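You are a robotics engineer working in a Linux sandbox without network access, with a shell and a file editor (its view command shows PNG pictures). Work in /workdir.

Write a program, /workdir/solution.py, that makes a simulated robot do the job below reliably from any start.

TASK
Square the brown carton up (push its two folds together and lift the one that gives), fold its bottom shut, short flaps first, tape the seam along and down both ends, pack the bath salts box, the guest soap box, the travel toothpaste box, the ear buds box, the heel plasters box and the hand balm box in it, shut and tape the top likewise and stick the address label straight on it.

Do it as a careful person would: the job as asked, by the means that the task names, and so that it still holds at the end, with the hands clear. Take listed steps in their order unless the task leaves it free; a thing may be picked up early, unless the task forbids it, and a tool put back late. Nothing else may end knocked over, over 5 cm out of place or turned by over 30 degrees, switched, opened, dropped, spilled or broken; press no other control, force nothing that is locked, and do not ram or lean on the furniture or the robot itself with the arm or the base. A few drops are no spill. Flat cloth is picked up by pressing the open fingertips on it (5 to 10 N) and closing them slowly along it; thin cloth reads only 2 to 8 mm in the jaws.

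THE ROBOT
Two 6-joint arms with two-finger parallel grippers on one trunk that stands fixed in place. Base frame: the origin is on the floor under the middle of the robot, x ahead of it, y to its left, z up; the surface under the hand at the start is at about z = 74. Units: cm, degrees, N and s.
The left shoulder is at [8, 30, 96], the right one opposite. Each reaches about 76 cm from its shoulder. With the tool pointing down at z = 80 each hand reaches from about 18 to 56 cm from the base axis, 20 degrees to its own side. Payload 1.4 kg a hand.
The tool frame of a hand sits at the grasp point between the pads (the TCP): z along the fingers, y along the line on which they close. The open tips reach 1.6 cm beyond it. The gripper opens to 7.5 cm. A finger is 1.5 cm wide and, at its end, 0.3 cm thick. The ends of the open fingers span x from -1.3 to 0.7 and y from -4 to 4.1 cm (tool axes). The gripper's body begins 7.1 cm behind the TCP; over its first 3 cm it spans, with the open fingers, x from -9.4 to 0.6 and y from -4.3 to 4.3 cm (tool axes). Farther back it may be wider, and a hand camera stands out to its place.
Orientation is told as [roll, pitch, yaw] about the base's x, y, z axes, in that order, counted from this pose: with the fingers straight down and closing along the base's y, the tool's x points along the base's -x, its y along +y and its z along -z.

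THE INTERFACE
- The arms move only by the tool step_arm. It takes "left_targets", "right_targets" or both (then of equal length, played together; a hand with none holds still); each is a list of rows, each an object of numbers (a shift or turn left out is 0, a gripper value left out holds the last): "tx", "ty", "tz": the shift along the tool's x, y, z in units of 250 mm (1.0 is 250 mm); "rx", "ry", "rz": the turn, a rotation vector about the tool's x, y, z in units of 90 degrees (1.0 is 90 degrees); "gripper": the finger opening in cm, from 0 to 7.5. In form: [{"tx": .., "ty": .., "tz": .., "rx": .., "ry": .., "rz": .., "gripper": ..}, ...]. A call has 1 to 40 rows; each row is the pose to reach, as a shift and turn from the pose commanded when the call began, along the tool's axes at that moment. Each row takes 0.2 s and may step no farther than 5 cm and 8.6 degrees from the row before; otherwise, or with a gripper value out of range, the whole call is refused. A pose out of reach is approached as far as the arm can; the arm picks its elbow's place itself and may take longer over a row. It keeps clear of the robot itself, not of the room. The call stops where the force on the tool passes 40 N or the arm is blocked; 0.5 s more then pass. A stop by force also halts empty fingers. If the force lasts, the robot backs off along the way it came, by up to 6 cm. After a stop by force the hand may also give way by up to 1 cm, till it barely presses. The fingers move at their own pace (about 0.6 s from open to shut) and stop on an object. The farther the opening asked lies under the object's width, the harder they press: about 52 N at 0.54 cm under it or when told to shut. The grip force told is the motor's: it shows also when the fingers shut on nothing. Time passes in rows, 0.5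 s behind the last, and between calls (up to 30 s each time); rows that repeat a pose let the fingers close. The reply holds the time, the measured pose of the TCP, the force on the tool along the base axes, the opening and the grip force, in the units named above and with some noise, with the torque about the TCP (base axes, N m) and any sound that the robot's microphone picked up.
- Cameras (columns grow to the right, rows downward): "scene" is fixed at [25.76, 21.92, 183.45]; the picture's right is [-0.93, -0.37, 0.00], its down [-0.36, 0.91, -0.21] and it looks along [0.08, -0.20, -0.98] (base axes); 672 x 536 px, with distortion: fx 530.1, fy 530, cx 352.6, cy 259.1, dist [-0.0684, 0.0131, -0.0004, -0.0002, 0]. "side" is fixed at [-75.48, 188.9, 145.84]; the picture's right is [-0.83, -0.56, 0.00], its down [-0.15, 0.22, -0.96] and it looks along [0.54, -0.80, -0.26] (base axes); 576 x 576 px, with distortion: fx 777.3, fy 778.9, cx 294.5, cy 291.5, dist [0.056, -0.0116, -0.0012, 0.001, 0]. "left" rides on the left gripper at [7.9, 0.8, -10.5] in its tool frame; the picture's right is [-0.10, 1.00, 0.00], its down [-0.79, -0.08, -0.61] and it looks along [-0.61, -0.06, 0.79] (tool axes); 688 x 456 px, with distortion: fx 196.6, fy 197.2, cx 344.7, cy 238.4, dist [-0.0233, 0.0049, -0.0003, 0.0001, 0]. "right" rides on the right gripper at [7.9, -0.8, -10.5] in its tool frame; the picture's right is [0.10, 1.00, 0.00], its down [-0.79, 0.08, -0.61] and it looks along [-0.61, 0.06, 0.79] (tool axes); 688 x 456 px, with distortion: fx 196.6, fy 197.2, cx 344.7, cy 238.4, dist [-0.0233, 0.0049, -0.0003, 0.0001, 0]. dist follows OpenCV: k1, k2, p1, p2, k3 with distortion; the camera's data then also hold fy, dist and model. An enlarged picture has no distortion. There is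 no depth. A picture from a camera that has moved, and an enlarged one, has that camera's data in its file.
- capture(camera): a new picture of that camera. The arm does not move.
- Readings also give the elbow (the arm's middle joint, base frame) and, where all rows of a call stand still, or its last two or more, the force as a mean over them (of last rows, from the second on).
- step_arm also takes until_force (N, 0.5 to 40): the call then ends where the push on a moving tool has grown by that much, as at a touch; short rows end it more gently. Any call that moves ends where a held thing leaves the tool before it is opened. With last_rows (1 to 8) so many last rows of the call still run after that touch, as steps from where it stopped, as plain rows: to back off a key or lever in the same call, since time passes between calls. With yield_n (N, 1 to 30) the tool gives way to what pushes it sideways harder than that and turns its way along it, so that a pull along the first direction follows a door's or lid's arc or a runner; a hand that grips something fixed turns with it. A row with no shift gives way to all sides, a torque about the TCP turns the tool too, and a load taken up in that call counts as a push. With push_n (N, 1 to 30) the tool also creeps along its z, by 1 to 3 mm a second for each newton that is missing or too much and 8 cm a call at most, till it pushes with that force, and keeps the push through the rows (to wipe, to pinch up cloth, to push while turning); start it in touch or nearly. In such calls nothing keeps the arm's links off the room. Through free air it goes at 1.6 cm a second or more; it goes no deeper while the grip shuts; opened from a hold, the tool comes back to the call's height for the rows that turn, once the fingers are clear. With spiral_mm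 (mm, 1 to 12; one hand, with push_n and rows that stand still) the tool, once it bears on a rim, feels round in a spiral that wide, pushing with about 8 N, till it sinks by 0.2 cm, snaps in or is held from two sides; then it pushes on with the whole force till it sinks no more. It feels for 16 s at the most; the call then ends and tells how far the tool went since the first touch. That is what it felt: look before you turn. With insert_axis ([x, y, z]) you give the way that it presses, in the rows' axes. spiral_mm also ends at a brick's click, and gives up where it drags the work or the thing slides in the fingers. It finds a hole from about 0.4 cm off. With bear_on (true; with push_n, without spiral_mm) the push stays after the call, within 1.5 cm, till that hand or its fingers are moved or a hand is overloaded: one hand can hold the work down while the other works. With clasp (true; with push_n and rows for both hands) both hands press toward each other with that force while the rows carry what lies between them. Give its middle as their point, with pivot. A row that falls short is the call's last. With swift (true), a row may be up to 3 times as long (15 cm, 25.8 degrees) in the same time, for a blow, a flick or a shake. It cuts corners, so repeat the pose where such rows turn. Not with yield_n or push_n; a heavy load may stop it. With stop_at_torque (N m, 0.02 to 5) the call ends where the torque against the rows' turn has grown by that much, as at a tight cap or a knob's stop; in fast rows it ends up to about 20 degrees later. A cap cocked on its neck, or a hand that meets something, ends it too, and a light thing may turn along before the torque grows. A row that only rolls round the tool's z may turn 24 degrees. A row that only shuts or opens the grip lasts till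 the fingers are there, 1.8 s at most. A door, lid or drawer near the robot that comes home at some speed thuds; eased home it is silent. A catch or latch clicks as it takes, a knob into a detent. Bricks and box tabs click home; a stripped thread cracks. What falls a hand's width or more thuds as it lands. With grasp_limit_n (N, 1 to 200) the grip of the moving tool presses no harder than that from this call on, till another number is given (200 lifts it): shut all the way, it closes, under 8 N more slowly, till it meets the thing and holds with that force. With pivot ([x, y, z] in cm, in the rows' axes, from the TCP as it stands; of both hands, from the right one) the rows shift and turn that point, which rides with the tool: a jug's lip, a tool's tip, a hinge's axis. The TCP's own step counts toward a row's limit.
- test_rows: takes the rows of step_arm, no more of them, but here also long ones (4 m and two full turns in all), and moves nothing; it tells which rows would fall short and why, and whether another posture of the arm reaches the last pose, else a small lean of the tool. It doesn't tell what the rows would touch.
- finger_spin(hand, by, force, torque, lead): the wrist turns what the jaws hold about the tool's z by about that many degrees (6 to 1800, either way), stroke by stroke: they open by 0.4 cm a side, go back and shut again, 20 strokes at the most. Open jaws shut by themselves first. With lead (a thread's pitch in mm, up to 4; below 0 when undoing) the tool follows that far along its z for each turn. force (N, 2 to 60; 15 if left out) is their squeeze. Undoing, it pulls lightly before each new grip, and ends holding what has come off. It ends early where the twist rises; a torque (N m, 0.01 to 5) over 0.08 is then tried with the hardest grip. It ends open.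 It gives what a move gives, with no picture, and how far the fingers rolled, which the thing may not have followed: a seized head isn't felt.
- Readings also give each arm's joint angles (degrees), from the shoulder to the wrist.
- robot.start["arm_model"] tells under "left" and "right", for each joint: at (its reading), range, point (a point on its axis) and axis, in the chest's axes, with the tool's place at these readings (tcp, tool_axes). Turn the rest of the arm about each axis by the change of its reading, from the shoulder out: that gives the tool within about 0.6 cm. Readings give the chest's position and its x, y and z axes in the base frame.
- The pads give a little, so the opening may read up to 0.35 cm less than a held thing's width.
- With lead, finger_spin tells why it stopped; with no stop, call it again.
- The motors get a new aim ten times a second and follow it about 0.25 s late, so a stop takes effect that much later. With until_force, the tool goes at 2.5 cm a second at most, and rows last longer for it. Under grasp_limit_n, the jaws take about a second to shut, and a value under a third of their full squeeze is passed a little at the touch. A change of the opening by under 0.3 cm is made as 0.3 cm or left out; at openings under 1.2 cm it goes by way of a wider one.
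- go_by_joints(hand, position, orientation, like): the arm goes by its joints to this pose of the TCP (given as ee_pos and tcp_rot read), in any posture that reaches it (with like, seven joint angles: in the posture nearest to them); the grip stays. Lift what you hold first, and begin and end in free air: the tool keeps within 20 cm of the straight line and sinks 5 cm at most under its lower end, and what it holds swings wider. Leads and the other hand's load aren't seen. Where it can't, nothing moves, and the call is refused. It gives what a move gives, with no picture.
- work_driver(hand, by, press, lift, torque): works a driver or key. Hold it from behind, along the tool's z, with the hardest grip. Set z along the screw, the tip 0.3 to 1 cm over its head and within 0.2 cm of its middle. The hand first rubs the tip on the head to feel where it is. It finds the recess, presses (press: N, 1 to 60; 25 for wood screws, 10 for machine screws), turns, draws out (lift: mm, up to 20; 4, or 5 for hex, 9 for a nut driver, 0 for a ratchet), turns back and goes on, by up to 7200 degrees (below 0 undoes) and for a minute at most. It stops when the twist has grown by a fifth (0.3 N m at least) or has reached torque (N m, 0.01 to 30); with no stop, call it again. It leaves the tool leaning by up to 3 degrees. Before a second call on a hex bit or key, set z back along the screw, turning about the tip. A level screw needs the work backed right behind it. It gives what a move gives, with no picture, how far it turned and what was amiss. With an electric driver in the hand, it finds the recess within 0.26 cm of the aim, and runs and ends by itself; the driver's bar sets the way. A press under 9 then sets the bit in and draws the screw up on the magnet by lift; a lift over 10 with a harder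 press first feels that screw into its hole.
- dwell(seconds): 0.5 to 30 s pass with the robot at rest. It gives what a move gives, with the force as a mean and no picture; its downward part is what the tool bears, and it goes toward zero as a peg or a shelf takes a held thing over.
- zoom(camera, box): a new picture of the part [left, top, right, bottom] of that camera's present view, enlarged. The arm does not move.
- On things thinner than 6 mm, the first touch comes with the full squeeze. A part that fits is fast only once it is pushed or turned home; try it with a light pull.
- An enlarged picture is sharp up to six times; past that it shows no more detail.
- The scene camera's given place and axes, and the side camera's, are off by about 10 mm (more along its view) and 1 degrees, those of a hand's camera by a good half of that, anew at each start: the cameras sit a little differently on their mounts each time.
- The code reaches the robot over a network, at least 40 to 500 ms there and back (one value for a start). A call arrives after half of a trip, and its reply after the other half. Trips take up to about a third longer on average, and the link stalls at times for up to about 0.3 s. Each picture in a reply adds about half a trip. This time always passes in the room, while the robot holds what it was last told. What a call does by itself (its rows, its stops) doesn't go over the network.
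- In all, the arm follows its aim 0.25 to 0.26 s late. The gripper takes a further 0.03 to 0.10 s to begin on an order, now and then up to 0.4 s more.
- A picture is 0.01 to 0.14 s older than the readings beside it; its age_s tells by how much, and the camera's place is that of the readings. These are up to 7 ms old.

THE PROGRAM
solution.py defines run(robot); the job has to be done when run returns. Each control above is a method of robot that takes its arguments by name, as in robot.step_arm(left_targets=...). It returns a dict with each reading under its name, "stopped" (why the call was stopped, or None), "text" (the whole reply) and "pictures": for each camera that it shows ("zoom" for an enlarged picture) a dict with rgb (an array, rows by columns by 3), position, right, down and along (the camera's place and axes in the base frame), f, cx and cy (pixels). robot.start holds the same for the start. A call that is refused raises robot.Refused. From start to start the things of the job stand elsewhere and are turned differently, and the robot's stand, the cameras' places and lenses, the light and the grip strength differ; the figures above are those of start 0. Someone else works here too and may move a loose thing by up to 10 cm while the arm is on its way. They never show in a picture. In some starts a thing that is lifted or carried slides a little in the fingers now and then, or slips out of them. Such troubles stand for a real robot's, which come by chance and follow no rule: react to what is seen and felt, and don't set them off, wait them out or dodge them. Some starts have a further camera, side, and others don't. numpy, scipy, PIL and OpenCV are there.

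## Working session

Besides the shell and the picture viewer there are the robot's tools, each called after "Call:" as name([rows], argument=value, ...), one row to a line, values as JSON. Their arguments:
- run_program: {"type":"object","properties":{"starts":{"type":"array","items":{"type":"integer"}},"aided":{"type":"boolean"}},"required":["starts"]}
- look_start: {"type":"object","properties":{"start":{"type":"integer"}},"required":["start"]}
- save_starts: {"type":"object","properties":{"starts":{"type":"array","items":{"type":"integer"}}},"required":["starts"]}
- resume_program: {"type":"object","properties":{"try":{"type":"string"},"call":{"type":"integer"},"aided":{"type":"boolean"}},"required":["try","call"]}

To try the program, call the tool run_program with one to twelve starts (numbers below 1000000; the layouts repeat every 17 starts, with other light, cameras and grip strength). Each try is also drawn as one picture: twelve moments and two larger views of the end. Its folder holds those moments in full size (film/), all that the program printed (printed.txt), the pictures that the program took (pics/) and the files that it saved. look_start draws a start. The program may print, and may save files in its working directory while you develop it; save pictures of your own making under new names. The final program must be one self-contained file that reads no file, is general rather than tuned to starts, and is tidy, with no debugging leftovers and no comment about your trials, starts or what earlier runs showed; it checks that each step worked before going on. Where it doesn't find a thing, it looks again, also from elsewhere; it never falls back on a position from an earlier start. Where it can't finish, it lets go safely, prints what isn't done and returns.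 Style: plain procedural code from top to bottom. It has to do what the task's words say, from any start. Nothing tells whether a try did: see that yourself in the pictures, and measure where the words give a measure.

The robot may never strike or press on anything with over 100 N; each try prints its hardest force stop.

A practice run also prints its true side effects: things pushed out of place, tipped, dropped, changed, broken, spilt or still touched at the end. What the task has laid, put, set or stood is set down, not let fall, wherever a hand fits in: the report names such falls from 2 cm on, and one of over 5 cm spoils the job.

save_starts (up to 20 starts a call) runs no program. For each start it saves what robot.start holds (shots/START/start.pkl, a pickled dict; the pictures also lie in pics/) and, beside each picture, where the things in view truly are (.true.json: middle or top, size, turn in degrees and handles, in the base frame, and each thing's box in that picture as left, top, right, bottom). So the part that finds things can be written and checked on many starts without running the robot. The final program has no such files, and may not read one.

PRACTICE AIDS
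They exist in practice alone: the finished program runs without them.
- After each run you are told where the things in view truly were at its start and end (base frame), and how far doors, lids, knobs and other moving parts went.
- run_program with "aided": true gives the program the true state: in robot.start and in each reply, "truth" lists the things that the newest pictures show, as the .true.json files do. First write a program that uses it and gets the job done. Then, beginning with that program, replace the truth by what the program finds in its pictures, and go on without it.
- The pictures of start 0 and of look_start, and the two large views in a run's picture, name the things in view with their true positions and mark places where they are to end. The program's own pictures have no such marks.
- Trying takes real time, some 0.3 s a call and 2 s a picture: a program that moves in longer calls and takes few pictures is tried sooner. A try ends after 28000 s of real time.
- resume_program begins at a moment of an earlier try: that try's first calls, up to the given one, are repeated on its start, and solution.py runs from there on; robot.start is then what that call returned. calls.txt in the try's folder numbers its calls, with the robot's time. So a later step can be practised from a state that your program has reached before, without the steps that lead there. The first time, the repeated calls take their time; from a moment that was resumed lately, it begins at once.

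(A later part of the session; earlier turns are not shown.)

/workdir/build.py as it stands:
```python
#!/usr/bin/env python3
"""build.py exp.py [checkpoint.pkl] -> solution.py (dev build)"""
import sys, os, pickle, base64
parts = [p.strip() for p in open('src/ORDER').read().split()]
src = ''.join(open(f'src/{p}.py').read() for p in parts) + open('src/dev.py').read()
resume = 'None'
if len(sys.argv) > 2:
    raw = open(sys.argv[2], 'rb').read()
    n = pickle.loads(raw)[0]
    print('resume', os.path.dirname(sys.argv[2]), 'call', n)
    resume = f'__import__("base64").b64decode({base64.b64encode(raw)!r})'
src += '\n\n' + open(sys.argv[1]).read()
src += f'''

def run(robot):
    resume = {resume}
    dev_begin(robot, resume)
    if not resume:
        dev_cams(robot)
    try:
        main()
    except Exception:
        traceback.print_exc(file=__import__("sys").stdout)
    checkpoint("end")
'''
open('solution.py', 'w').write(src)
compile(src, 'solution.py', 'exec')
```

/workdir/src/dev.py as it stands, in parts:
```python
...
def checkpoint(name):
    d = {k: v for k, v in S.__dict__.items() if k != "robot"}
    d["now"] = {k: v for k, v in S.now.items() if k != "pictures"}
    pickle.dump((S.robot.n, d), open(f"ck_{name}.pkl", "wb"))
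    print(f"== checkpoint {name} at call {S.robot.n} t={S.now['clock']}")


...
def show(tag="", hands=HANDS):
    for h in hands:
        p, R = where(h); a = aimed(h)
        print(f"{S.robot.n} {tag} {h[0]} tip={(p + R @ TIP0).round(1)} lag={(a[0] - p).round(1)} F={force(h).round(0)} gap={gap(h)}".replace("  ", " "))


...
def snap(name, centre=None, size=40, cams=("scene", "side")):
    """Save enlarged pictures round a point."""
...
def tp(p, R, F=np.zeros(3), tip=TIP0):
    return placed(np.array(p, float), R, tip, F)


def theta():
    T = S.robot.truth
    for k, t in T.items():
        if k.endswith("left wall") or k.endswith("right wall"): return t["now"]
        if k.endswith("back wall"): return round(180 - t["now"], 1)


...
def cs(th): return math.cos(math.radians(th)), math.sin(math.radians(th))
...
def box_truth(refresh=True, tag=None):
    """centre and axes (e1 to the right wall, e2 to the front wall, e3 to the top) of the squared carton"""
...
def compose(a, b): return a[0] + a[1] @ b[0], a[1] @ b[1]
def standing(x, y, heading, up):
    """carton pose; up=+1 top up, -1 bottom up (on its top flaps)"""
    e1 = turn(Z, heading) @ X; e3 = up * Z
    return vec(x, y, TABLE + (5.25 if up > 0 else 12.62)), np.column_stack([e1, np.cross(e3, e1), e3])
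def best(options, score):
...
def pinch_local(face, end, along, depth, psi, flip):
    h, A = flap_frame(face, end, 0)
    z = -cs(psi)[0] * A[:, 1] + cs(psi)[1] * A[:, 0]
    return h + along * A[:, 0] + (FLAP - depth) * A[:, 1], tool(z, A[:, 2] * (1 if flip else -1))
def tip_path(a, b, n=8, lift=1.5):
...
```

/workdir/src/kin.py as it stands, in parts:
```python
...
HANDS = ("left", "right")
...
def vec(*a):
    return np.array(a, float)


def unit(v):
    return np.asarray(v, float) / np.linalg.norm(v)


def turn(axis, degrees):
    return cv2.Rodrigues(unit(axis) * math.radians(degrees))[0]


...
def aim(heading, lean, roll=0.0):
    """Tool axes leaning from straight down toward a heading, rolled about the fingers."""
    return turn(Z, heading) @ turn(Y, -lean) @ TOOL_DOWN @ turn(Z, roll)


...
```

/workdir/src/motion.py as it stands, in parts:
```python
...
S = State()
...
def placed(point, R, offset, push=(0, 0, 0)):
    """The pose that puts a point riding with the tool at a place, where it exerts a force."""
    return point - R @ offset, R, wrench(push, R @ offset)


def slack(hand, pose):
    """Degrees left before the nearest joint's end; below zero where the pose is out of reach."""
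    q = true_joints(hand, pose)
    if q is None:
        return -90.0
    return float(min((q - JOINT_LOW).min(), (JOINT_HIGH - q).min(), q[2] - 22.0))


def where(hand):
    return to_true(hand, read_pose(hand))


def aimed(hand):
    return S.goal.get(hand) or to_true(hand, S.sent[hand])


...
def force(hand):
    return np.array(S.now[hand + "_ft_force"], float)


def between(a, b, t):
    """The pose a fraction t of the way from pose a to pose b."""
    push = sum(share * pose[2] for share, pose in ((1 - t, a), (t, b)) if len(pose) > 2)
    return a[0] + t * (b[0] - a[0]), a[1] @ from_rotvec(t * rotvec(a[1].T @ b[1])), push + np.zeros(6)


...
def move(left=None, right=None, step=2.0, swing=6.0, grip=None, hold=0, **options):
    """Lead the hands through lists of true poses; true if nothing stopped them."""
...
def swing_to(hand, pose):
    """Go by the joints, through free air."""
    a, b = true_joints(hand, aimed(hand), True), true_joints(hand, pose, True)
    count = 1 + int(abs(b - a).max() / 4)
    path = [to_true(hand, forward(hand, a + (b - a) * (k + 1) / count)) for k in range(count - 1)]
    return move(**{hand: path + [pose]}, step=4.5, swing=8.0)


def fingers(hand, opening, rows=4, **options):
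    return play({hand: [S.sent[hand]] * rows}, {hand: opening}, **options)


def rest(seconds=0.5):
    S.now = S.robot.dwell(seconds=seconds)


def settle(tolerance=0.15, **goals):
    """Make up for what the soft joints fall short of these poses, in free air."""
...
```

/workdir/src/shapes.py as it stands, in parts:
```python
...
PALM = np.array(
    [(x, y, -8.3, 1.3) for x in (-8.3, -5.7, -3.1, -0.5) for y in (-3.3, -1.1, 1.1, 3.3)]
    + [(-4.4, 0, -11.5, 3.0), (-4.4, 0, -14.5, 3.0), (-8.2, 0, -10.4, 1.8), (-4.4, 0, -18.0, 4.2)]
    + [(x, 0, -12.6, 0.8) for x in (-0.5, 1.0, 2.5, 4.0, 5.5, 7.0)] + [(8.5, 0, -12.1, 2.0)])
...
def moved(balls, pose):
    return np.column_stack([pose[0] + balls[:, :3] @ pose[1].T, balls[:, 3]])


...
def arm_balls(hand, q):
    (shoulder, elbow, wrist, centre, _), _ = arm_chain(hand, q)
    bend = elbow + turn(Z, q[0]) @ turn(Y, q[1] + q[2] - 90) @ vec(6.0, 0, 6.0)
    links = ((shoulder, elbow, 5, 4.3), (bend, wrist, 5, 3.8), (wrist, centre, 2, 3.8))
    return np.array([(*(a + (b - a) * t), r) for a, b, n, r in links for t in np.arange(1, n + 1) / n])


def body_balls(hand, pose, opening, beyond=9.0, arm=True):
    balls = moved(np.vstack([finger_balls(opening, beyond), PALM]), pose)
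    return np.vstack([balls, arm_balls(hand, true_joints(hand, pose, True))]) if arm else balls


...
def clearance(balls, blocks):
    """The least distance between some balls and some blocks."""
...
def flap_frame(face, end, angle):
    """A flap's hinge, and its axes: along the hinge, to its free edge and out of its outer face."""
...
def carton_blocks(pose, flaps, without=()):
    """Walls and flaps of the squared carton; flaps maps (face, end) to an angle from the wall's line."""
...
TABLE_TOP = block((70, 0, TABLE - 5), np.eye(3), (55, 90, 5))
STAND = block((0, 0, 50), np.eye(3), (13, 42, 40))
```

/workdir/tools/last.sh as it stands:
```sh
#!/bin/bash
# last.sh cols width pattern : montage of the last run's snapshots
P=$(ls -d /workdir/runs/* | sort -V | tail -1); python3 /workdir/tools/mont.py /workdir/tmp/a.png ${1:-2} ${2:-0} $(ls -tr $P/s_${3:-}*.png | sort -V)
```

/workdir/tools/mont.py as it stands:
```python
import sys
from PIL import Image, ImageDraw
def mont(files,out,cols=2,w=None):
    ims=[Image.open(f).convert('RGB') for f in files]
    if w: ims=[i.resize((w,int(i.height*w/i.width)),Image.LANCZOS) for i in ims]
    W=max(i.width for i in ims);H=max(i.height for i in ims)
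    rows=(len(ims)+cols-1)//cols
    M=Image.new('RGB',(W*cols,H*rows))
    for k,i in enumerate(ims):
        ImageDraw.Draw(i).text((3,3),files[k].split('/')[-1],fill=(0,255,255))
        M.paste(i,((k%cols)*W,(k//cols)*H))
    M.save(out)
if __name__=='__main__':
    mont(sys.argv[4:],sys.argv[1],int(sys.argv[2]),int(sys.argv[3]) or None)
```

View /workdir/tmp/a.png

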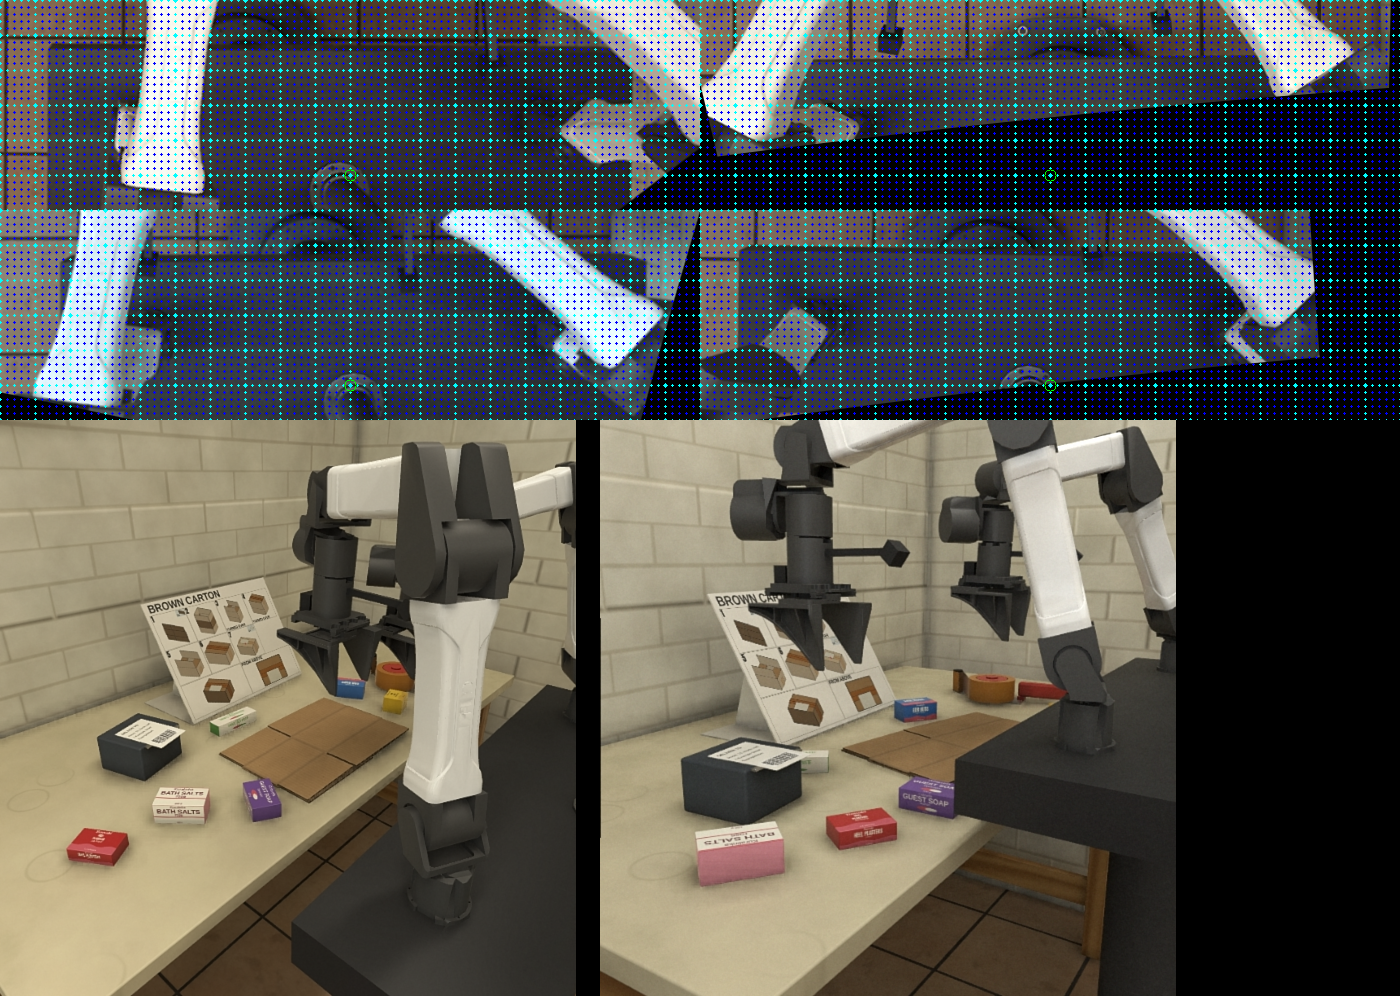

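```bash
cd /workdir && sed -i 's/^STAND = .*/STAND = block((0, 0, 86.3), np.eye(3), (18.5, 42.5, 3.2))/' src/shapes.py && python3 - <<'EOF'
import re
s=open('/workdir/src/shapes.py').read()
s=s.replace("links = ((shoulder, elbow, 5, 4.3),","links = ((between_points(shoulder, elbow), elbow, 4, 4.3),").replace("between_points(shoulder, elbow)","0.8 * shoulder + 0.2 * elbow")
open('/workdir/src/shapes.py','w').write(s)
EOF
cat >> src/dev.py <<'EOF'
def tip_plan(a, b, hand, along, psi, flip, pre, n=6):
    L = pinch_local('back', 'bottom', along, 3.0, psi, flip)
    path = tip_path(a, b, n)
    first = between(a, b, pre / 90)[1]
    return [(compose(a, L)[0], first @ L[1])] + [(compose(P, L)[0], (P[1] if k / n > pre / 90 else first) @ L[1]) for k, P in enumerate(path)], L
def tip_score(a, b):
    own = carton_blocks((np.zeros(3), np.eye(3)), {})
    def score(hand, along, psi, flip, pre):
        path, L = tip_plan(a, b, hand, along, psi, flip, pre)
        for P in path: yield slack(hand, P) / 10 - pre / 100
        yield clearance(moved(PALM, L), own) * 2
        yield clearance(body_balls(hand, path[0], 5), carton_blocks(a, {}, [('back', 'bottom')])) * 2
        for P in path: yield clearance(body_balls(hand, P, 3), [TABLE_TOP, STAND])
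    return score
EOF
cat > tools/ik_tip.py <<'EOF'
exec(open('/workdir/tools/common.py').read())
exec(open('/workdir/src/dev.py').read())
for (x,y,yaw),(X1,Y1) in (((50.8,-4,-88),(48,0)),((40,0,-60),(40,0)),((33,-2,-105),(38,0)),((36,-15,-90),(40,-3)),((45,5,-90),(44,0))):
    u=turn(Z,yaw)@X; a=(vec(x,y,81.85),np.column_stack([u,-Z,np.cross(Z,u)]))
    for hd in (-45,-70):
      b=standing(X1,Y1,hd,-1)
      for hand in HANDS:
        print((x,y,yaw),hd,best(itertools.product([hand],(-5,-2,0,2,5),range(-50,51,10),(0,1),(15,25,35)),tip_score(a,b)))
EOF
time python3 tools/ik_tip.py
```

```text
(50.8, -4, -88) -45 (3.856941617298045, ('left', 2, -40, 1, 35))
(50.8, -4, -88) -45 (-9.15, ('right', -5, -50, 0, 15))
(50.8, -4, -88) -70 (3.1424787072221805, ('left', 2, -50, 1, 35))
(50.8, -4, -88) -70 (-9.15, ('right', -5, -50, 0, 15))
(40, 0, -60) -45 (2.4578147715834193, ('left', -5, -30, 1, 35))
(40, 0, -60) -45 (-9.15, ('right', -5, -50, 0, 15))
(40, 0, -60) -70 (2.832036400572795, ('left', 0, -50, 1, 35))
(40, 0, -60) -70 (-1.5220998851867975, ('right', -2, 50, 1, 35))
(33, -2, -105) -45 (-0.3871350965261544, ('left', 2, -10, 1, 35))
(33, -2, -105) -45 (-9.15, ('right', -5, -50, 0, 15))
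(33, -2, -105) -70 (-0.2668843616410643, ('left', 5, -10, 1, 35))
(33, -2, -105) -70 (-0.7111882375196674, ('right', -2, 50, 0, 35))
(36, -15, -90) -45 (0.22449839771262092, ('left', 5, -10, 1, 35))
(36, -15, -90) -45 (-9.15, ('right', -5, -50, 0, 15))
(36, -15, -90) -70 (0.11909595863150502, ('left', 2, -20, 1, 35))
(36, -15, -90) -70 (-0.7484386860544121, ('right', 2, 30, 1, 35))
(45, 5, -90) -45 (2.6126155213166484, ('left', -2, -30, 1, 35))
(45, 5, -90) -45 (-9.15, ('right', -5, -50, 0, 15))
(45, 5, -90) -70 (1.5816238538722445, ('left', 2, -30, 1, 35))
(45, 5, -90) -70 (-9.15, ('right', -5, -50, 0, 15))
real	0m5.359s
user	0m5.484s
sys	0m0.041s
```

```bash
cd /workdir && cat > exp/e19.py <<'EOF'
def main():
    p,R=where('right'); move(right=[(p+vec(-5,-8,6),R)]); swing_to('right',(vec(15,-58,100),aim(-70,30)))
    a=box_truth(tag='before'); b=standing(47,-3,-45,-1)
    sc,opt=best(itertools.product(['left'],(-5,-2,0,2,5),range(-50,51,10),(0,1),(25,)),tip_score(a,b)); print(sc,opt)
    path,L=tip_plan(a,b,*opt,n=9)
    p,R=path[0]; back=a[1]@L[1]@Z
    swing_to('left',(p-12*back+6*Z,R)); fingers('left',5.5)
    move([(p-7*back+1*Z,R),(p,R)]); settle(left=(p,R)); box_truth(tag='at'); snap('a',a[0],50)
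    fingers('left',0,rows=6); box_truth(tag='pinched'); show()
    for k,P in enumerate(path[1:]):
        move([P],step=1.5,swing=4); box_truth(refresh=False,tag=k)
    snap('b',b[0],50)
    move([compose(b,L)],step=0.5,hold=2); box_truth(tag='down'); show()
    checkpoint('held')
    fingers('left',3); box_truth(tag='free')
    snap('c',b[0],50)
EOF
python3 build.py exp/e19.py runs/023_start5/ck_end.pkl
```

```text
resume runs/023_start5 call 27
```

Call:
resume_program(try="runs/023_start5", call=27, aided=true)

```text
start 5: the program ran to its end; ended at 77 s after 36 calls; force stops 0; side effects: none; picture: runs/028_start5/film.png
truly, at the start (base frame, cm): brown carton middle [50.3, 3.5, 74.2], turned -90.0 degrees; bath salts box middle [52.3, 31.6, 76.0], turned -140.0 degrees; brown carton inside top [45.8, 3.5, 81.8], turned -90.0 degrees; guest soap box middle [43.6, 20.6, 75.5], turned 149.0 degrees; travel toothpaste box middle [70.2, 3.2, 75.4], turned -93.0 degrees; ear buds box middle [60.4, -30.4, 75.9], turned 28.0 degrees; heel plasters box middle [54.5, 46.1, 75.2], turned -149.0 degrees; hand balm box middle [46.7, -31.2, 76.0], turned -75.0 degrees; address label middle [69.8, 25.5, 81.5], turned -74.0 degrees; brown carton back bottom flap middle [41.3, -11.5, 75.1], turned to 0.0 degrees (shut 90.0, open 0.0); brown carton right bottom flap middle [41.7, -15.0, 74.4], turned to -0.0 degrees (shut 90.0, open 0.0); brown carton back wall middle [50.2, -11.5, 75.1], turned to 178.0 degrees (shut 90.0, open 0.0); brown carton front bottom flap middle [41.4, 3.5, 74.2], turned to 0.0 degrees (shut 90.0, open 0.0); brown carton left bottom flap middle [41.8, 7.0, 74.8], turned to 0.0 degrees (shut 90.0, open 0.0); brown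 carton left wall middle [50.3, 7.0, 74.8], turned to 2.0 degrees (shut 90.0, open 0.0); brown carton back top flap middle [59.1, -11.5, 75.1], turned to 0.0 degrees (shut 90.0, open 0.0)
truly, at the end (base frame, cm): brown carton middle [42.8, -9.6, 86.6], turned -46.0 degrees; bath salts box middle [52.3, 31.6, 76.0], turned -140.0 degrees; brown carton inside top [48.3, -4.2, 91.1], turned -46.0 degrees; guest soap box middle [43.6, 21.0, 75.5], turned 151.0 degrees; travel toothpaste box middle [70.2, 3.2, 75.4], turned -93.0 degrees; ear buds box middle [60.4, -30.4, 75.9], turned 28.0 degrees; heel plasters box middle [54.5, 46.1, 75.2], turned -149.0 degrees; hand balm box middle [46.7, -31.2, 76.0], turned -75.0 degrees; address label middle [69.8, 25.5, 81.5], turned -74.0 degrees; brown carton back bottom flap middle [55.7, -0.8, 95.5], turned to -3.6 degrees (shut 90.0, open 0.0); brown carton left bottom flap middle [41.4, 2.8, 95.1], turned to 0.1 degrees (shut 90.0, open 0.0); brown carton back wall middle [55.5, -0.9, 86.6], turned to 100.5 degrees (shut 90.0, open 0.0); brown carton left wall middle [41.4, 2.8, 86.6], turned to 79.5 degrees (shut 90.0, open 0.0); brown carton front bottom flap middle [42.8, -9.6, 95.5], turned to 0.1 degrees (shut 90.0, open 0.0); brown carton right bottom flap middle [57.0, -13.3, 95.1], turned to -0.0 degrees (shut 90.0, open 0.0); brown carton back top flap middle [55.5, -1.0, 77.8], turned to 0.5 degrees (shut 90.0, open 0.0)
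truly, parts that move: brown carton back bottom flap turns from 90 (shut) to 0 (open) degrees: 0 at the start, -17.8 to 1.4 on the way, -3.6 at the end; brown carton right bottom flap turns from 90 (shut) to 0 (open) degrees: -0 at the start, -0 to -0 on the way, -0 at the end; brown carton back wall turns from 90 (shut) to 0 (open) degrees: 178 at the start, 92.6 to 178 on the way, 100.5 at the end; brown carton front bottom flap turns from 90 (shut) to 0 (open) degrees: 0 at the start, 0 to 0.1 on the way, 0.1 at the end; brown carton left bottom flap turns from 90 (shut) to 0 (open) degrees: 0 at the start, 0 to 0.1 on the way, 0.1 at the end; brown carton left wall turns from 90 (shut) to 0 (open) degrees: 2 at the start, 2 to 87.4 on the way, 79.5 at the end; brown carton back top flap turns from 90 (shut) to 0 (open) degrees: 0 at the start, 0 to 0.5 on the way, 0.5 at the end; brown carton right wall turns from 90 (shut) to 0 (open) degrees: 87.4 at the start, 59.2 to 87.4 on the way, 75.4 at the end
32 B before O=[50.8 -9.4 81.7] e1=[ 0.03 -1.   -0.03] e3=[ 1.    0.03 -0.  ] err=0.2 bbf=0 btf=0 bw=93 fbf=0 lbf=-0 ltf=1 lw=87
3.3909182202366885 ('left', 2, -40, 1, 25)
38 B at O=[ 50.8 -11.1  81.6] e1=[ 0.04 -0.99 -0.1 ] e3=[ 1.    0.04 -0.  ] err=1.4 bbf=0 btf=0 bw=105 fbf=0 lbf=0 lw=75 rbf=-0 rw=75
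43 B pinched O=[ 50.9 -11.1  82.8] e1=[ 0.02 -1.   -0.06] e3=[ 1.    0.03 -0.04] err=2.8 bbf=-18 btf=0 bw=121 fbf=0 lbf=0 lw=59 rbf=-0 rw=59
43 l tip=[42.8 -9.6 90.6] lag=[-0.2 0.5 -1.7] F=[ 0. -1. 3.] gap=0.27
43 r tip=[ 15.5 -59.3 98.7] lag=[-0.1 0.3 0.1] F=[ 2. -2. 1.] gap=0.0
44 B 0 O=[ 50.3 -10.7  83. ] e1=[ 0.02 -1.   -0.07] e3=[ 0.99  0.03 -0.1 ] err=2.7 bbf=-16 btf=0 bw=120 fbf=0 lbf=0 lw=60 rbf=-0 rw=60
45 B 1 O=[49.8 -9.3 84.5] e1=[ 0.05 -1.   -0.04] e3=[ 0.98  0.06 -0.21] err=2.6 bbf=-10 bw=113 fbf=0 lbf=0 lw=67 rbf=-0 rw=67
46 B 2 O=[49.6 -9.5 86.1] e1=[ 0.05 -1.    0.  ] e3=[ 0.94  0.05 -0.33] err=1.7 bbf=-5 bw=105 fbf=0 lbf=0 lw=75 rbf=-0 rw=75
47 B 3 O=[49.8 -8.7 88.1] e1=[ 0.09 -0.99  0.04] e3=[ 0.91  0.07 -0.41] err=1.7 bbf=-5 bw=105 fbf=0 lbf=0 lw=75 rbf=-0 rw=75
48 B 4 O=[49.6 -7.7 89.3] e1=[ 0.18 -0.98  0.08] e3=[ 0.82  0.11 -0.56] err=1.6 bbf=-5 bw=105 fbf=0 lbf=0 lw=75 rbf=-0 rw=75
49 B 5 O=[49.5 -7.  91. ] e1=[ 0.27 -0.95  0.14] e3=[ 0.72  0.11 -0.68] err=1.6 bbf=-5 bw=105 fbf=0 lbf=0 lw=75 rbf=-0 rw=75
50 B 6 O=[49.2 -6.  91.2] e1=[ 0.37 -0.92  0.16] e3=[ 0.6   0.11 -0.79] err=1.6 bbf=-5 bw=105 fbf=0 lbf=0 lw=75 rbf=-0 rw=75
51 B 7 O=[49.3 -5.2 90.8] e1=[ 0.46 -0.87  0.17] e3=[ 0.48  0.09 -0.87] err=1.5 bbf=-6 bw=105 fbf=0 lbf=0 lw=75 rbf=-0 rw=75
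52 B 8 O=[50.3 -4.3 90.5] e1=[ 0.55 -0.82  0.17] e3=[ 0.38  0.06 -0.92] err=1.4 bbf=-6 bw=105 fbf=0 lbf=0 lw=75 rbf=-0 rw=75
53 B 9 O=[49.3 -4.7 88.5] e1=[ 0.63 -0.77  0.14] e3=[ 0.14 -0.07 -0.99] err=0.9 bbf=-1 btf=0 bw=100 fbf=0 lbf=0 lw=80 rbf=-0
58 B down O=[49.3 -4.7 88.3] e1=[ 0.62 -0.77  0.16] e3=[ 0.11 -0.11 -0.99] err=1.0 bbf=1 btf=0 bw=100 fbf=0 lbf=0 lw=80 rbf=-0
58 l tip=[52.2 3.2 96.4] lag=[-0.2 -0.3 -1.2] F=[ 1. -0. 3.] gap=0.26
58 r tip=[ 15.4 -59.2 98.7] lag=[-0.1 0.2 0.1] F=[ 2. -3. 0.] gap=0.0
== checkpoint held at call 58 t=74.8
61 B free O=[49.1 -5.3 86.6] e1=[ 0.64 -0.77  0.02] e3=[ 0.01 -0.02 -1.  ] err=1.0 bbf=-4 btf=0 bw=100 fbf=0 lbf=0 lw=80 rbf=-0
== checkpoint end at call 63 t=76.6
```

```bash
cd /workdir && tools/last.sh 1 1100
```

```text
(no output)
```

View /workdir/tmp/a.png

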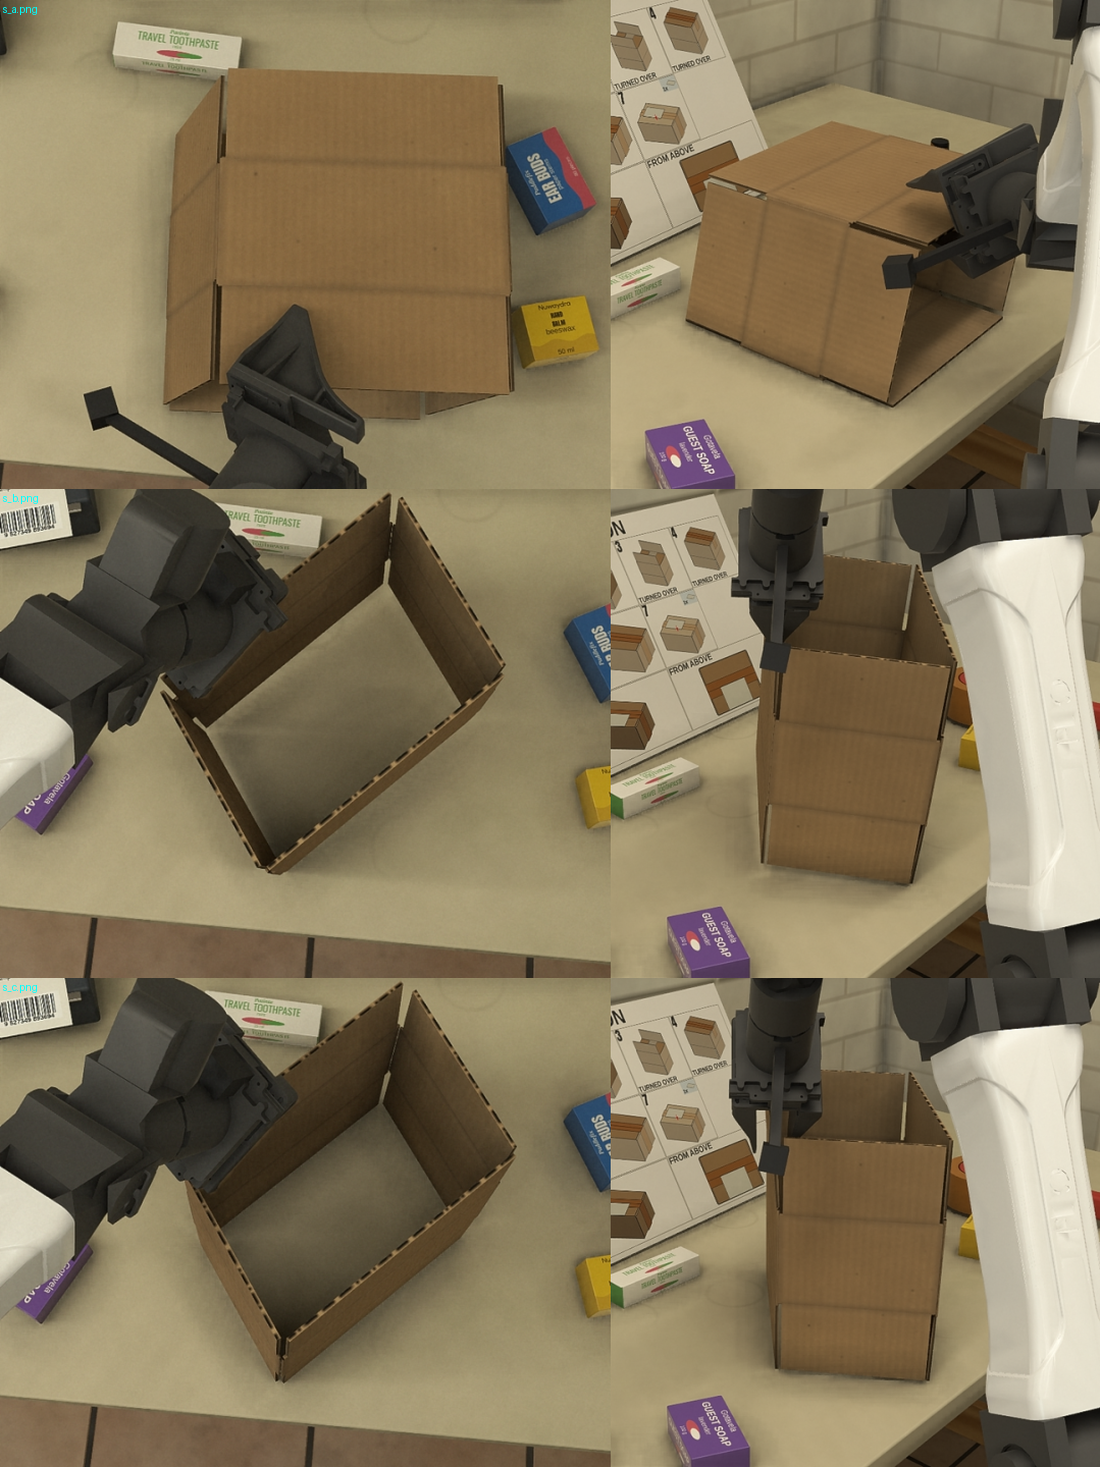

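```bash
cd /workdir && cat >> src/dev.py <<'EOF'
def panel(face, end):
    """true hinge and frame of a flap's wall from truth"""
    t = S.robot.truth[f'brown carton {face} {end} flap']
    return np.array(t['pivot']), np.array(t['axis']), t['now']
def fl(tag=''):
    print(S.robot.n, tag, " ".join("".join(w[0] for w in k.split()[2:]) + f"={t['now']:.1f}" for k, t in sorted(S.robot.truth.items()) if 'now' in t), S.robot.truth.get('brown carton',{}).get('centre'))
def arc(H, inward, r, a, up=Z):
    c, s = cs(a)
    return H + r * (c * up + s * inward) + 0.2 * (s * up - c * inward)
EOF
cat > exp/e20.py <<'EOF'
def main():
    p,R,*_=aimed('left'); move([(p-2*Z,R)],step=0.5,hold=2); O,K=box_truth(tag='down')
    H,ax,_=panel('front','bottom'); inw=unit(np.cross(ax,Z)); inw*=np.sign(inw@(O-H)); H=H+4*K[:,0]
    hd=math.degrees(math.atan2(inw[1],inw[0]))
    def P(a,r=6): return tp(arc(H,inw,r,a),aim(hd,np.clip(65-a/3,25,65)))
    print([round(slack('right',P(a))) for a in (-20,0,45,90,135)])
    swing_to('right',P(-50,9)); move(right=[P(-20)])
    for top in (20,40,60,90,110,135):
        move(right=[P(a) for a in list(range(-10,top,15))+[top]],step=1.5,hold=2); fl(f'push {top} F={force("right").round(0)}')
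        move(right=[P(a) for a in range(top,-15,-15)],step=1.5,hold=1); fl('back')
        if top in (90,135): rest(10); fl('10 s')
    snap('a',O,50)
EOF
python3 build.py exp/e20.py runs/028_start5/ck_held.pkl
```

```text
resume runs/028_start5 call 58
```

Call:
resume_program(try="runs/028_start5", call=58, aided=true)

```text
start 5: the program ran to its end; ended at 137 s after 21 calls; force stops 0; side effects: parcel back bottom is still touched; picture: runs/029_start5/film.png
truly, at the start (base frame, cm): brown carton middle [50.3, 3.5, 74.2], turned -90.0 degrees; bath salts box middle [52.3, 31.6, 76.0], turned -140.0 degrees; brown carton inside top [45.8, 3.5, 81.8], turned -90.0 degrees; guest soap box middle [43.6, 20.6, 75.5], turned 149.0 degrees; travel toothpaste box middle [70.2, 3.2, 75.4], turned -93.0 degrees; ear buds box middle [60.4, -30.4, 75.9], turned 28.0 degrees; heel plasters box middle [54.5, 46.1, 75.2], turned -149.0 degrees; hand balm box middle [46.7, -31.2, 76.0], turned -75.0 degrees; address label middle [69.8, 25.5, 81.5], turned -74.0 degrees; brown carton back bottom flap middle [41.3, -11.5, 75.1], turned to 0.0 degrees (shut 90.0, open 0.0); brown carton right bottom flap middle [41.7, -15.0, 74.4], turned to -0.0 degrees (shut 90.0, open 0.0); brown carton back wall middle [50.2, -11.5, 75.1], turned to 178.0 degrees (shut 90.0, open 0.0); brown carton front bottom flap middle [41.4, 3.5, 74.2], turned to 0.0 degrees (shut 90.0, open 0.0); brown carton left bottom flap middle [41.8, 7.0, 74.8], turned to 0.0 degrees (shut 90.0, open 0.0); brown carton left wall middle [50.3, 7.0, 74.8], turned to 2.0 degrees (shut 90.0, open 0.0); brown carton back top flap middle [59.1, -11.5, 75.1], turned to 0.0 degrees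 (shut 90.0, open 0.0)
truly, at the end (base frame, cm): brown carton middle [41.5, -1.8, 87.6], turned -45.0 degrees; bath salts box middle [52.3, 31.6, 76.0], turned -140.0 degrees; brown carton inside top [46.9, 4.1, 91.4], turned -45.0 degrees; guest soap box middle [43.6, 21.0, 75.5], turned 151.0 degrees; travel toothpaste box middle [70.2, 3.2, 75.4], turned -93.0 degrees; ear buds box middle [60.4, -30.4, 75.9], turned 28.0 degrees; heel plasters box middle [54.5, 46.1, 75.2], turned -149.0 degrees; hand balm box middle [46.7, -31.2, 76.0], turned -75.0 degrees; address label middle [69.8, 25.5, 81.5], turned -74.0 degrees; brown carton back bottom flap middle [56.2, 0.5, 96.4], turned to 7.3 degrees (shut 90.0, open 0.0); brown carton back wall middle [56.7, -0.2, 87.6], turned to 130.0 degrees (shut 90.0, open 0.0); brown carton left bottom flap middle [41.2, 8.0, 94.9], turned to -0.1 degrees (shut 90.0, open 0.0); brown carton front bottom flap middle [41.4, -0.6, 96.4], turned to 1.5 degrees (shut 90.0, open 0.0); brown carton right bottom flap middle [56.7, -8.0, 97.1], turned to -2.4 degrees (shut 90.0, open 0.0); brown carton left wall middle [41.3, 6.9, 86.5], turned to 50.0 degrees (shut 90.0, open 0.0); brown carton right wall middle [56.9, -8.9, 88.7], turned to 50.0 degrees (shut 90.0, open 0.0)
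truly, parts that move: brown carton back bottom flap turns from 90 (shut) to 0 (open) degrees: 0 at the start, -17.8 to 8.3 on the way, 7.3 at the end; brown carton right bottom flap turns from 90 (shut) to 0 (open) degrees: -0 at the start, -3.6 to -0 on the way, -2.4 at the end; brown carton back wall turns from 90 (shut) to 0 (open) degrees: 178 at the start, 92.6 to 178 on the way, 130 at the end; brown carton front bottom flap turns from 90 (shut) to 0 (open) degrees: 0 at the start, 0 to 3.2 on the way, 1.5 at the end; brown carton left bottom flap turns from 90 (shut) to 0 (open) degrees: 0 at the start, -0.1 to 0.1 on the way, -0.1 at the end; brown carton left wall turns from 90 (shut) to 0 (open) degrees: 2 at the start, 2 to 87.4 on the way, 50 at the end; brown carton back top flap turns from 90 (shut) to 0 (open) degrees: 0 at the start, 0 to 1 on the way, 1 at the end; brown carton right wall turns from 90 (shut) to 0 (open) degrees: 87.4 at the start, 45.6 to 87.4 on the way, 50 at the end
61 B down O=[49.5 -4.9 87.9] e1=[ 0.63 -0.76  0.14] e3=[ 0.08 -0.12 -0.99] err=1.0 bbf=3 btf=1 bw=100 fbf=0 lbf=0 lw=80 rbf=-0
[44, 48, 67, 49, 42]
64 push 20 F=[-4. -3. -1.] bbf=3.6 bw=104.0 fbf=3.0 lbf=0.1 lw=76.0 rbf=-0.0 rw=76.0 [42.9, -8.4, 87.9]
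65 back bbf=3.6 bw=104.2 fbf=1.4 lbf=0.1 lw=75.8 rbf=-0.0 rw=75.8 [42.9, -8.3, 87.9]
66 push 40 F=[-6. -3. -2.] bbf=5.9 bw=115.7 fbf=3.0 lbf=0.1 lw=64.3 rbf=-0.1 rw=64.3 [42.1, -5.5, 87.9]
67 back bbf=5.7 bw=115.4 fbf=1.4 lbf=0.1 lw=64.6 rbf=-0.1 rw=64.6 [42.0, -5.5, 87.9]
68 push 60 F=[-5. -3. -0.] bbf=7.0 bw=121.8 fbf=2.9 lbf=0.1 lw=58.2 rbf=-1.3 rw=58.2 [41.9, -3.9, 87.9]
69 back bbf=6.8 bw=121.2 fbf=1.5 lbf=0.1 lw=58.8 rbf=-1.4 rw=58.8 [41.8, -3.9, 87.8]
70 push 90 F=[-8. -5. -0.] bbf=7.8 bw=128.1 fbf=3.0 lbf=0.1 lw=51.9 rbf=-2.5 rw=51.9 [41.9, -2.4, 87.8]
71 back bbf=7.6 bw=125.6 fbf=1.5 lbf=0.1 lw=54.4 rbf=-2.1 rw=54.4 [41.6, -2.8, 87.8]
72 10 s bbf=7.6 bw=125.2 fbf=1.5 lbf=0.1 lw=54.8 rbf=-2.0 rw=54.8 [41.5, -2.8, 87.8]
73 push 110 F=[-10.  -6.   4.] bbf=8.2 bw=131.5 fbf=2.9 lbf=0.1 lw=48.5 rbf=-3.2 rw=48.5 [42.3, -1.6, 87.7]
74 back bbf=7.6 bw=127.1 fbf=1.5 lbf=0.1 lw=52.9 rbf=-2.2 rw=52.9 [41.6, -2.4, 87.7]
75 push 135 F=[ 4.  1. 10.] bbf=8.3 bw=134.4 fbf=3.2 lbf=-0.1 lw=45.6 rbf=-3.6 rw=45.6 [42.5, -1.0, 87.6]
76 back bbf=7.5 bw=130.3 fbf=1.5 lbf=-0.1 lw=49.7 rbf=-2.6 rw=49.7 [41.6, -1.7, 87.6]
77 10 s bbf=7.3 bw=130.0 fbf=1.5 lbf=-0.1 lw=50.0 rbf=-2.4 rw=50.0 [41.5, -1.8, 87.6]
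== checkpoint end at call 79 t=137.0
```

```bash
cd /workdir && cat >> src/dev.py <<'EOF'
def flap_push(C, face, end, a, R, along=0.0, r=5.8):
    h, A = flap_frame(face, end, a)
    return placed(C[0] + C[1] @ (h + along * A[:, 0] + r * A[:, 1] + 0.3 * A[:, 2]), R, TIP)
def fold_score(C, hand, face, end, a, along=0.0, flaps={}):
    fl_ = dict(flaps); fl_[(face, end)] = a
    allb = carton_blocks(C, fl_); rest_ = carton_blocks(C, fl_, [(face, end)]) + [STAND, TABLE_TOP]
    def score(h, lean, roll):
        P = flap_push(C, face, end, a, aim(h, lean, roll), along)
        yield slack(hand, P) / 10
        yield clearance(body_balls(hand, P, 0, -1.0, False), allb) * 3
        yield clearance(body_balls(hand, P, 0), rest_)
    return score
EOF
cat > tools/ik_fold.py <<'EOF'
exec(open('/workdir/tools/common.py').read())
exec(open('/workdir/src/dev.py').read())
for x,y,hd in ((47,0,-90),(47,0,-70),(47,-3,-45),(38,0,-90),(38,0,-45)):
  for up,end in ((-1,'bottom'),):
    C=standing(x,y,hd,up)
    for hand,face in (('left','left'),('right','right')):
        out=[]
        for a in (0,45,90,130):
            s,o=best(itertools.product(range(-180,180,15),range(15,76,10),range(-90,91,30)),fold_score(C,hand,face,end,a))
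            out.append(f'{s:.1f} {o}')
        print(x,y,hd,hand,out)
EOF
time python3 tools/ik_fold.py
```

```text
47 0 -90 left ['4.2 (-60, 65, -30)', '4.5 (-60, 45, -60)', '3.1 (-90, 45, 0)', '2.1 (-90, 15, 0)']
47 0 -90 right ['4.2 (60, 65, 30)', '4.5 (60, 45, 60)', '3.1 (90, 45, 0)', '2.1 (90, 15, 0)']
47 0 -70 left ['4.7 (-60, 55, -90)', '4.7 (-75, 45, 0)', '2.9 (-75, 25, 0)', '2.5 (-75, 15, 0)']
47 0 -70 right ['3.5 (75, 55, 30)', '4.0 (75, 45, 60)', '2.6 (45, 25, 30)', '1.5 (75, 15, -30)']
47 -3 -45 left ['4.3 (-45, 55, 0)', '5.0 (-45, 35, 0)', '3.2 (-45, 25, 0)', '2.6 (-45, 15, 0)']
47 -3 -45 right ['2.4 (-45, 65, 0)', '3.0 (60, 35, 0)', '2.6 (45, 25, 0)', '2.0 (-30, 25, 0)']
38 0 -90 left ['4.0 (-75, 55, -30)', '4.6 (-75, 45, -30)', '3.2 (-90, 25, 0)', '2.6 (-90, 15, 0)']
38 0 -90 right ['4.0 (75, 55, 30)', '4.6 (75, 45, 30)', '3.2 (90, 25, 0)', '2.6 (90, 15, 0)']
38 0 -45 left ['3.8 (-30, 45, -60)', '5.0 (-45, 35, 0)', '3.4 (-45, 15, 0)', '2.6 (-45, 15, 0)']
38 0 -45 right ['2.6 (90, 55, 90)', '3.5 (75, 35, 30)', '2.6 (45, 25, 0)', '2.0 (-30, 25, 0)']
real	0m9.294s
user	0m8.482s
sys	0m0.213s
```

```bash
cd /workdir && cat >> src/dev.py <<'EOF'
def hinges(end):
    """hinge middles and inward normals from truth (any shear)"""
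    S.robot.truth = {}
    for c in S.cams: S.robot.capture(camera=c)
    T = S.robot.truth; th = theta(); c = T['brown carton']
    e1 = turn(Z, c['yaw']) @ X; up = Z if end == 'top' else -Z
    e2 = np.cross(up, e1); d = cs(th)[0] * e1 - cs(th)[1] * e2
    F = np.array(c['centre']); O = F + 7.67 * d
    n = unit(np.cross(d, Z)); n *= np.sign(n @ e1)
    return O, {'front': (F + 5.05 * Z, -e2), 'back': (F + 15.34 * d + 5.05 * Z, e2), 'left': (O - 11.17 * e1 + 4.7 * Z, n), 'right': (O + 11.17 * e1 + 4.7 * Z, -n)}
def lerp_R(keys, a):
    ks = sorted(keys); a = min(max(a, ks[0]), ks[-1])
    return aim(*[np.interp(a, ks, [keys[k][i] for k in ks]) for i in range(3)])
EOF
cat > exp/e21.py <<'EOF'
def main():
    p,R=where('left'); move([(p+7*Z,R)]); fingers('left',0)
    O,H=hinges('bottom'); fl('start'); print(H)
    keys={'left':{0:(-45,55,0),45:(-45,35,0),90:(-45,25,0),130:(-45,15,0)},'right':{0:(85,45,30),45:(65,35,15),90:(45,25,0),130:(20,20,0)}}
    def P(h,a,r=5.8): return tp(arc(*H[h],r,a),lerp_R(keys[h],a),tip=TIP)
    for h in HANDS: print([round(slack(h,P(h,a))) for a in (-25,0,45,90,135)])
    p,R=P('left',-30); swing_to('left',(p+8*Z,R)); p,R=P('right',-30)[:2]; swing_to('right',(p+6*Z,R))
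    def both(seq,**k): move(*[[P(h,a) for a in seq] for h in HANDS],**k)
    both([-25]); settle(left=P('left',-25),right=P('right',-25)); fl('ready'); checkpoint('ready')
    for top in (20,45,90,115,140):
        both(list(range(-10,top,15))+[top],step=1.5,hold=2); fl(f'push {top}'); show()
        if top in (90,140): snap(f'a{top}',O+3*Z,50)
        both(range(top,-15,-15),step=1.5,hold=1); fl('back')
    rest(10); fl('10 s')
    snap('b',O+3*Z,50)
EOF
sed -i "s/p,R=P('left',-30);/p,R=P('left',-30)[:2];/" exp/e21.py
python3 build.py exp/e21.py runs/028_start5/ck_end.pkl
```

```text
resume runs/028_start5 call 63
```

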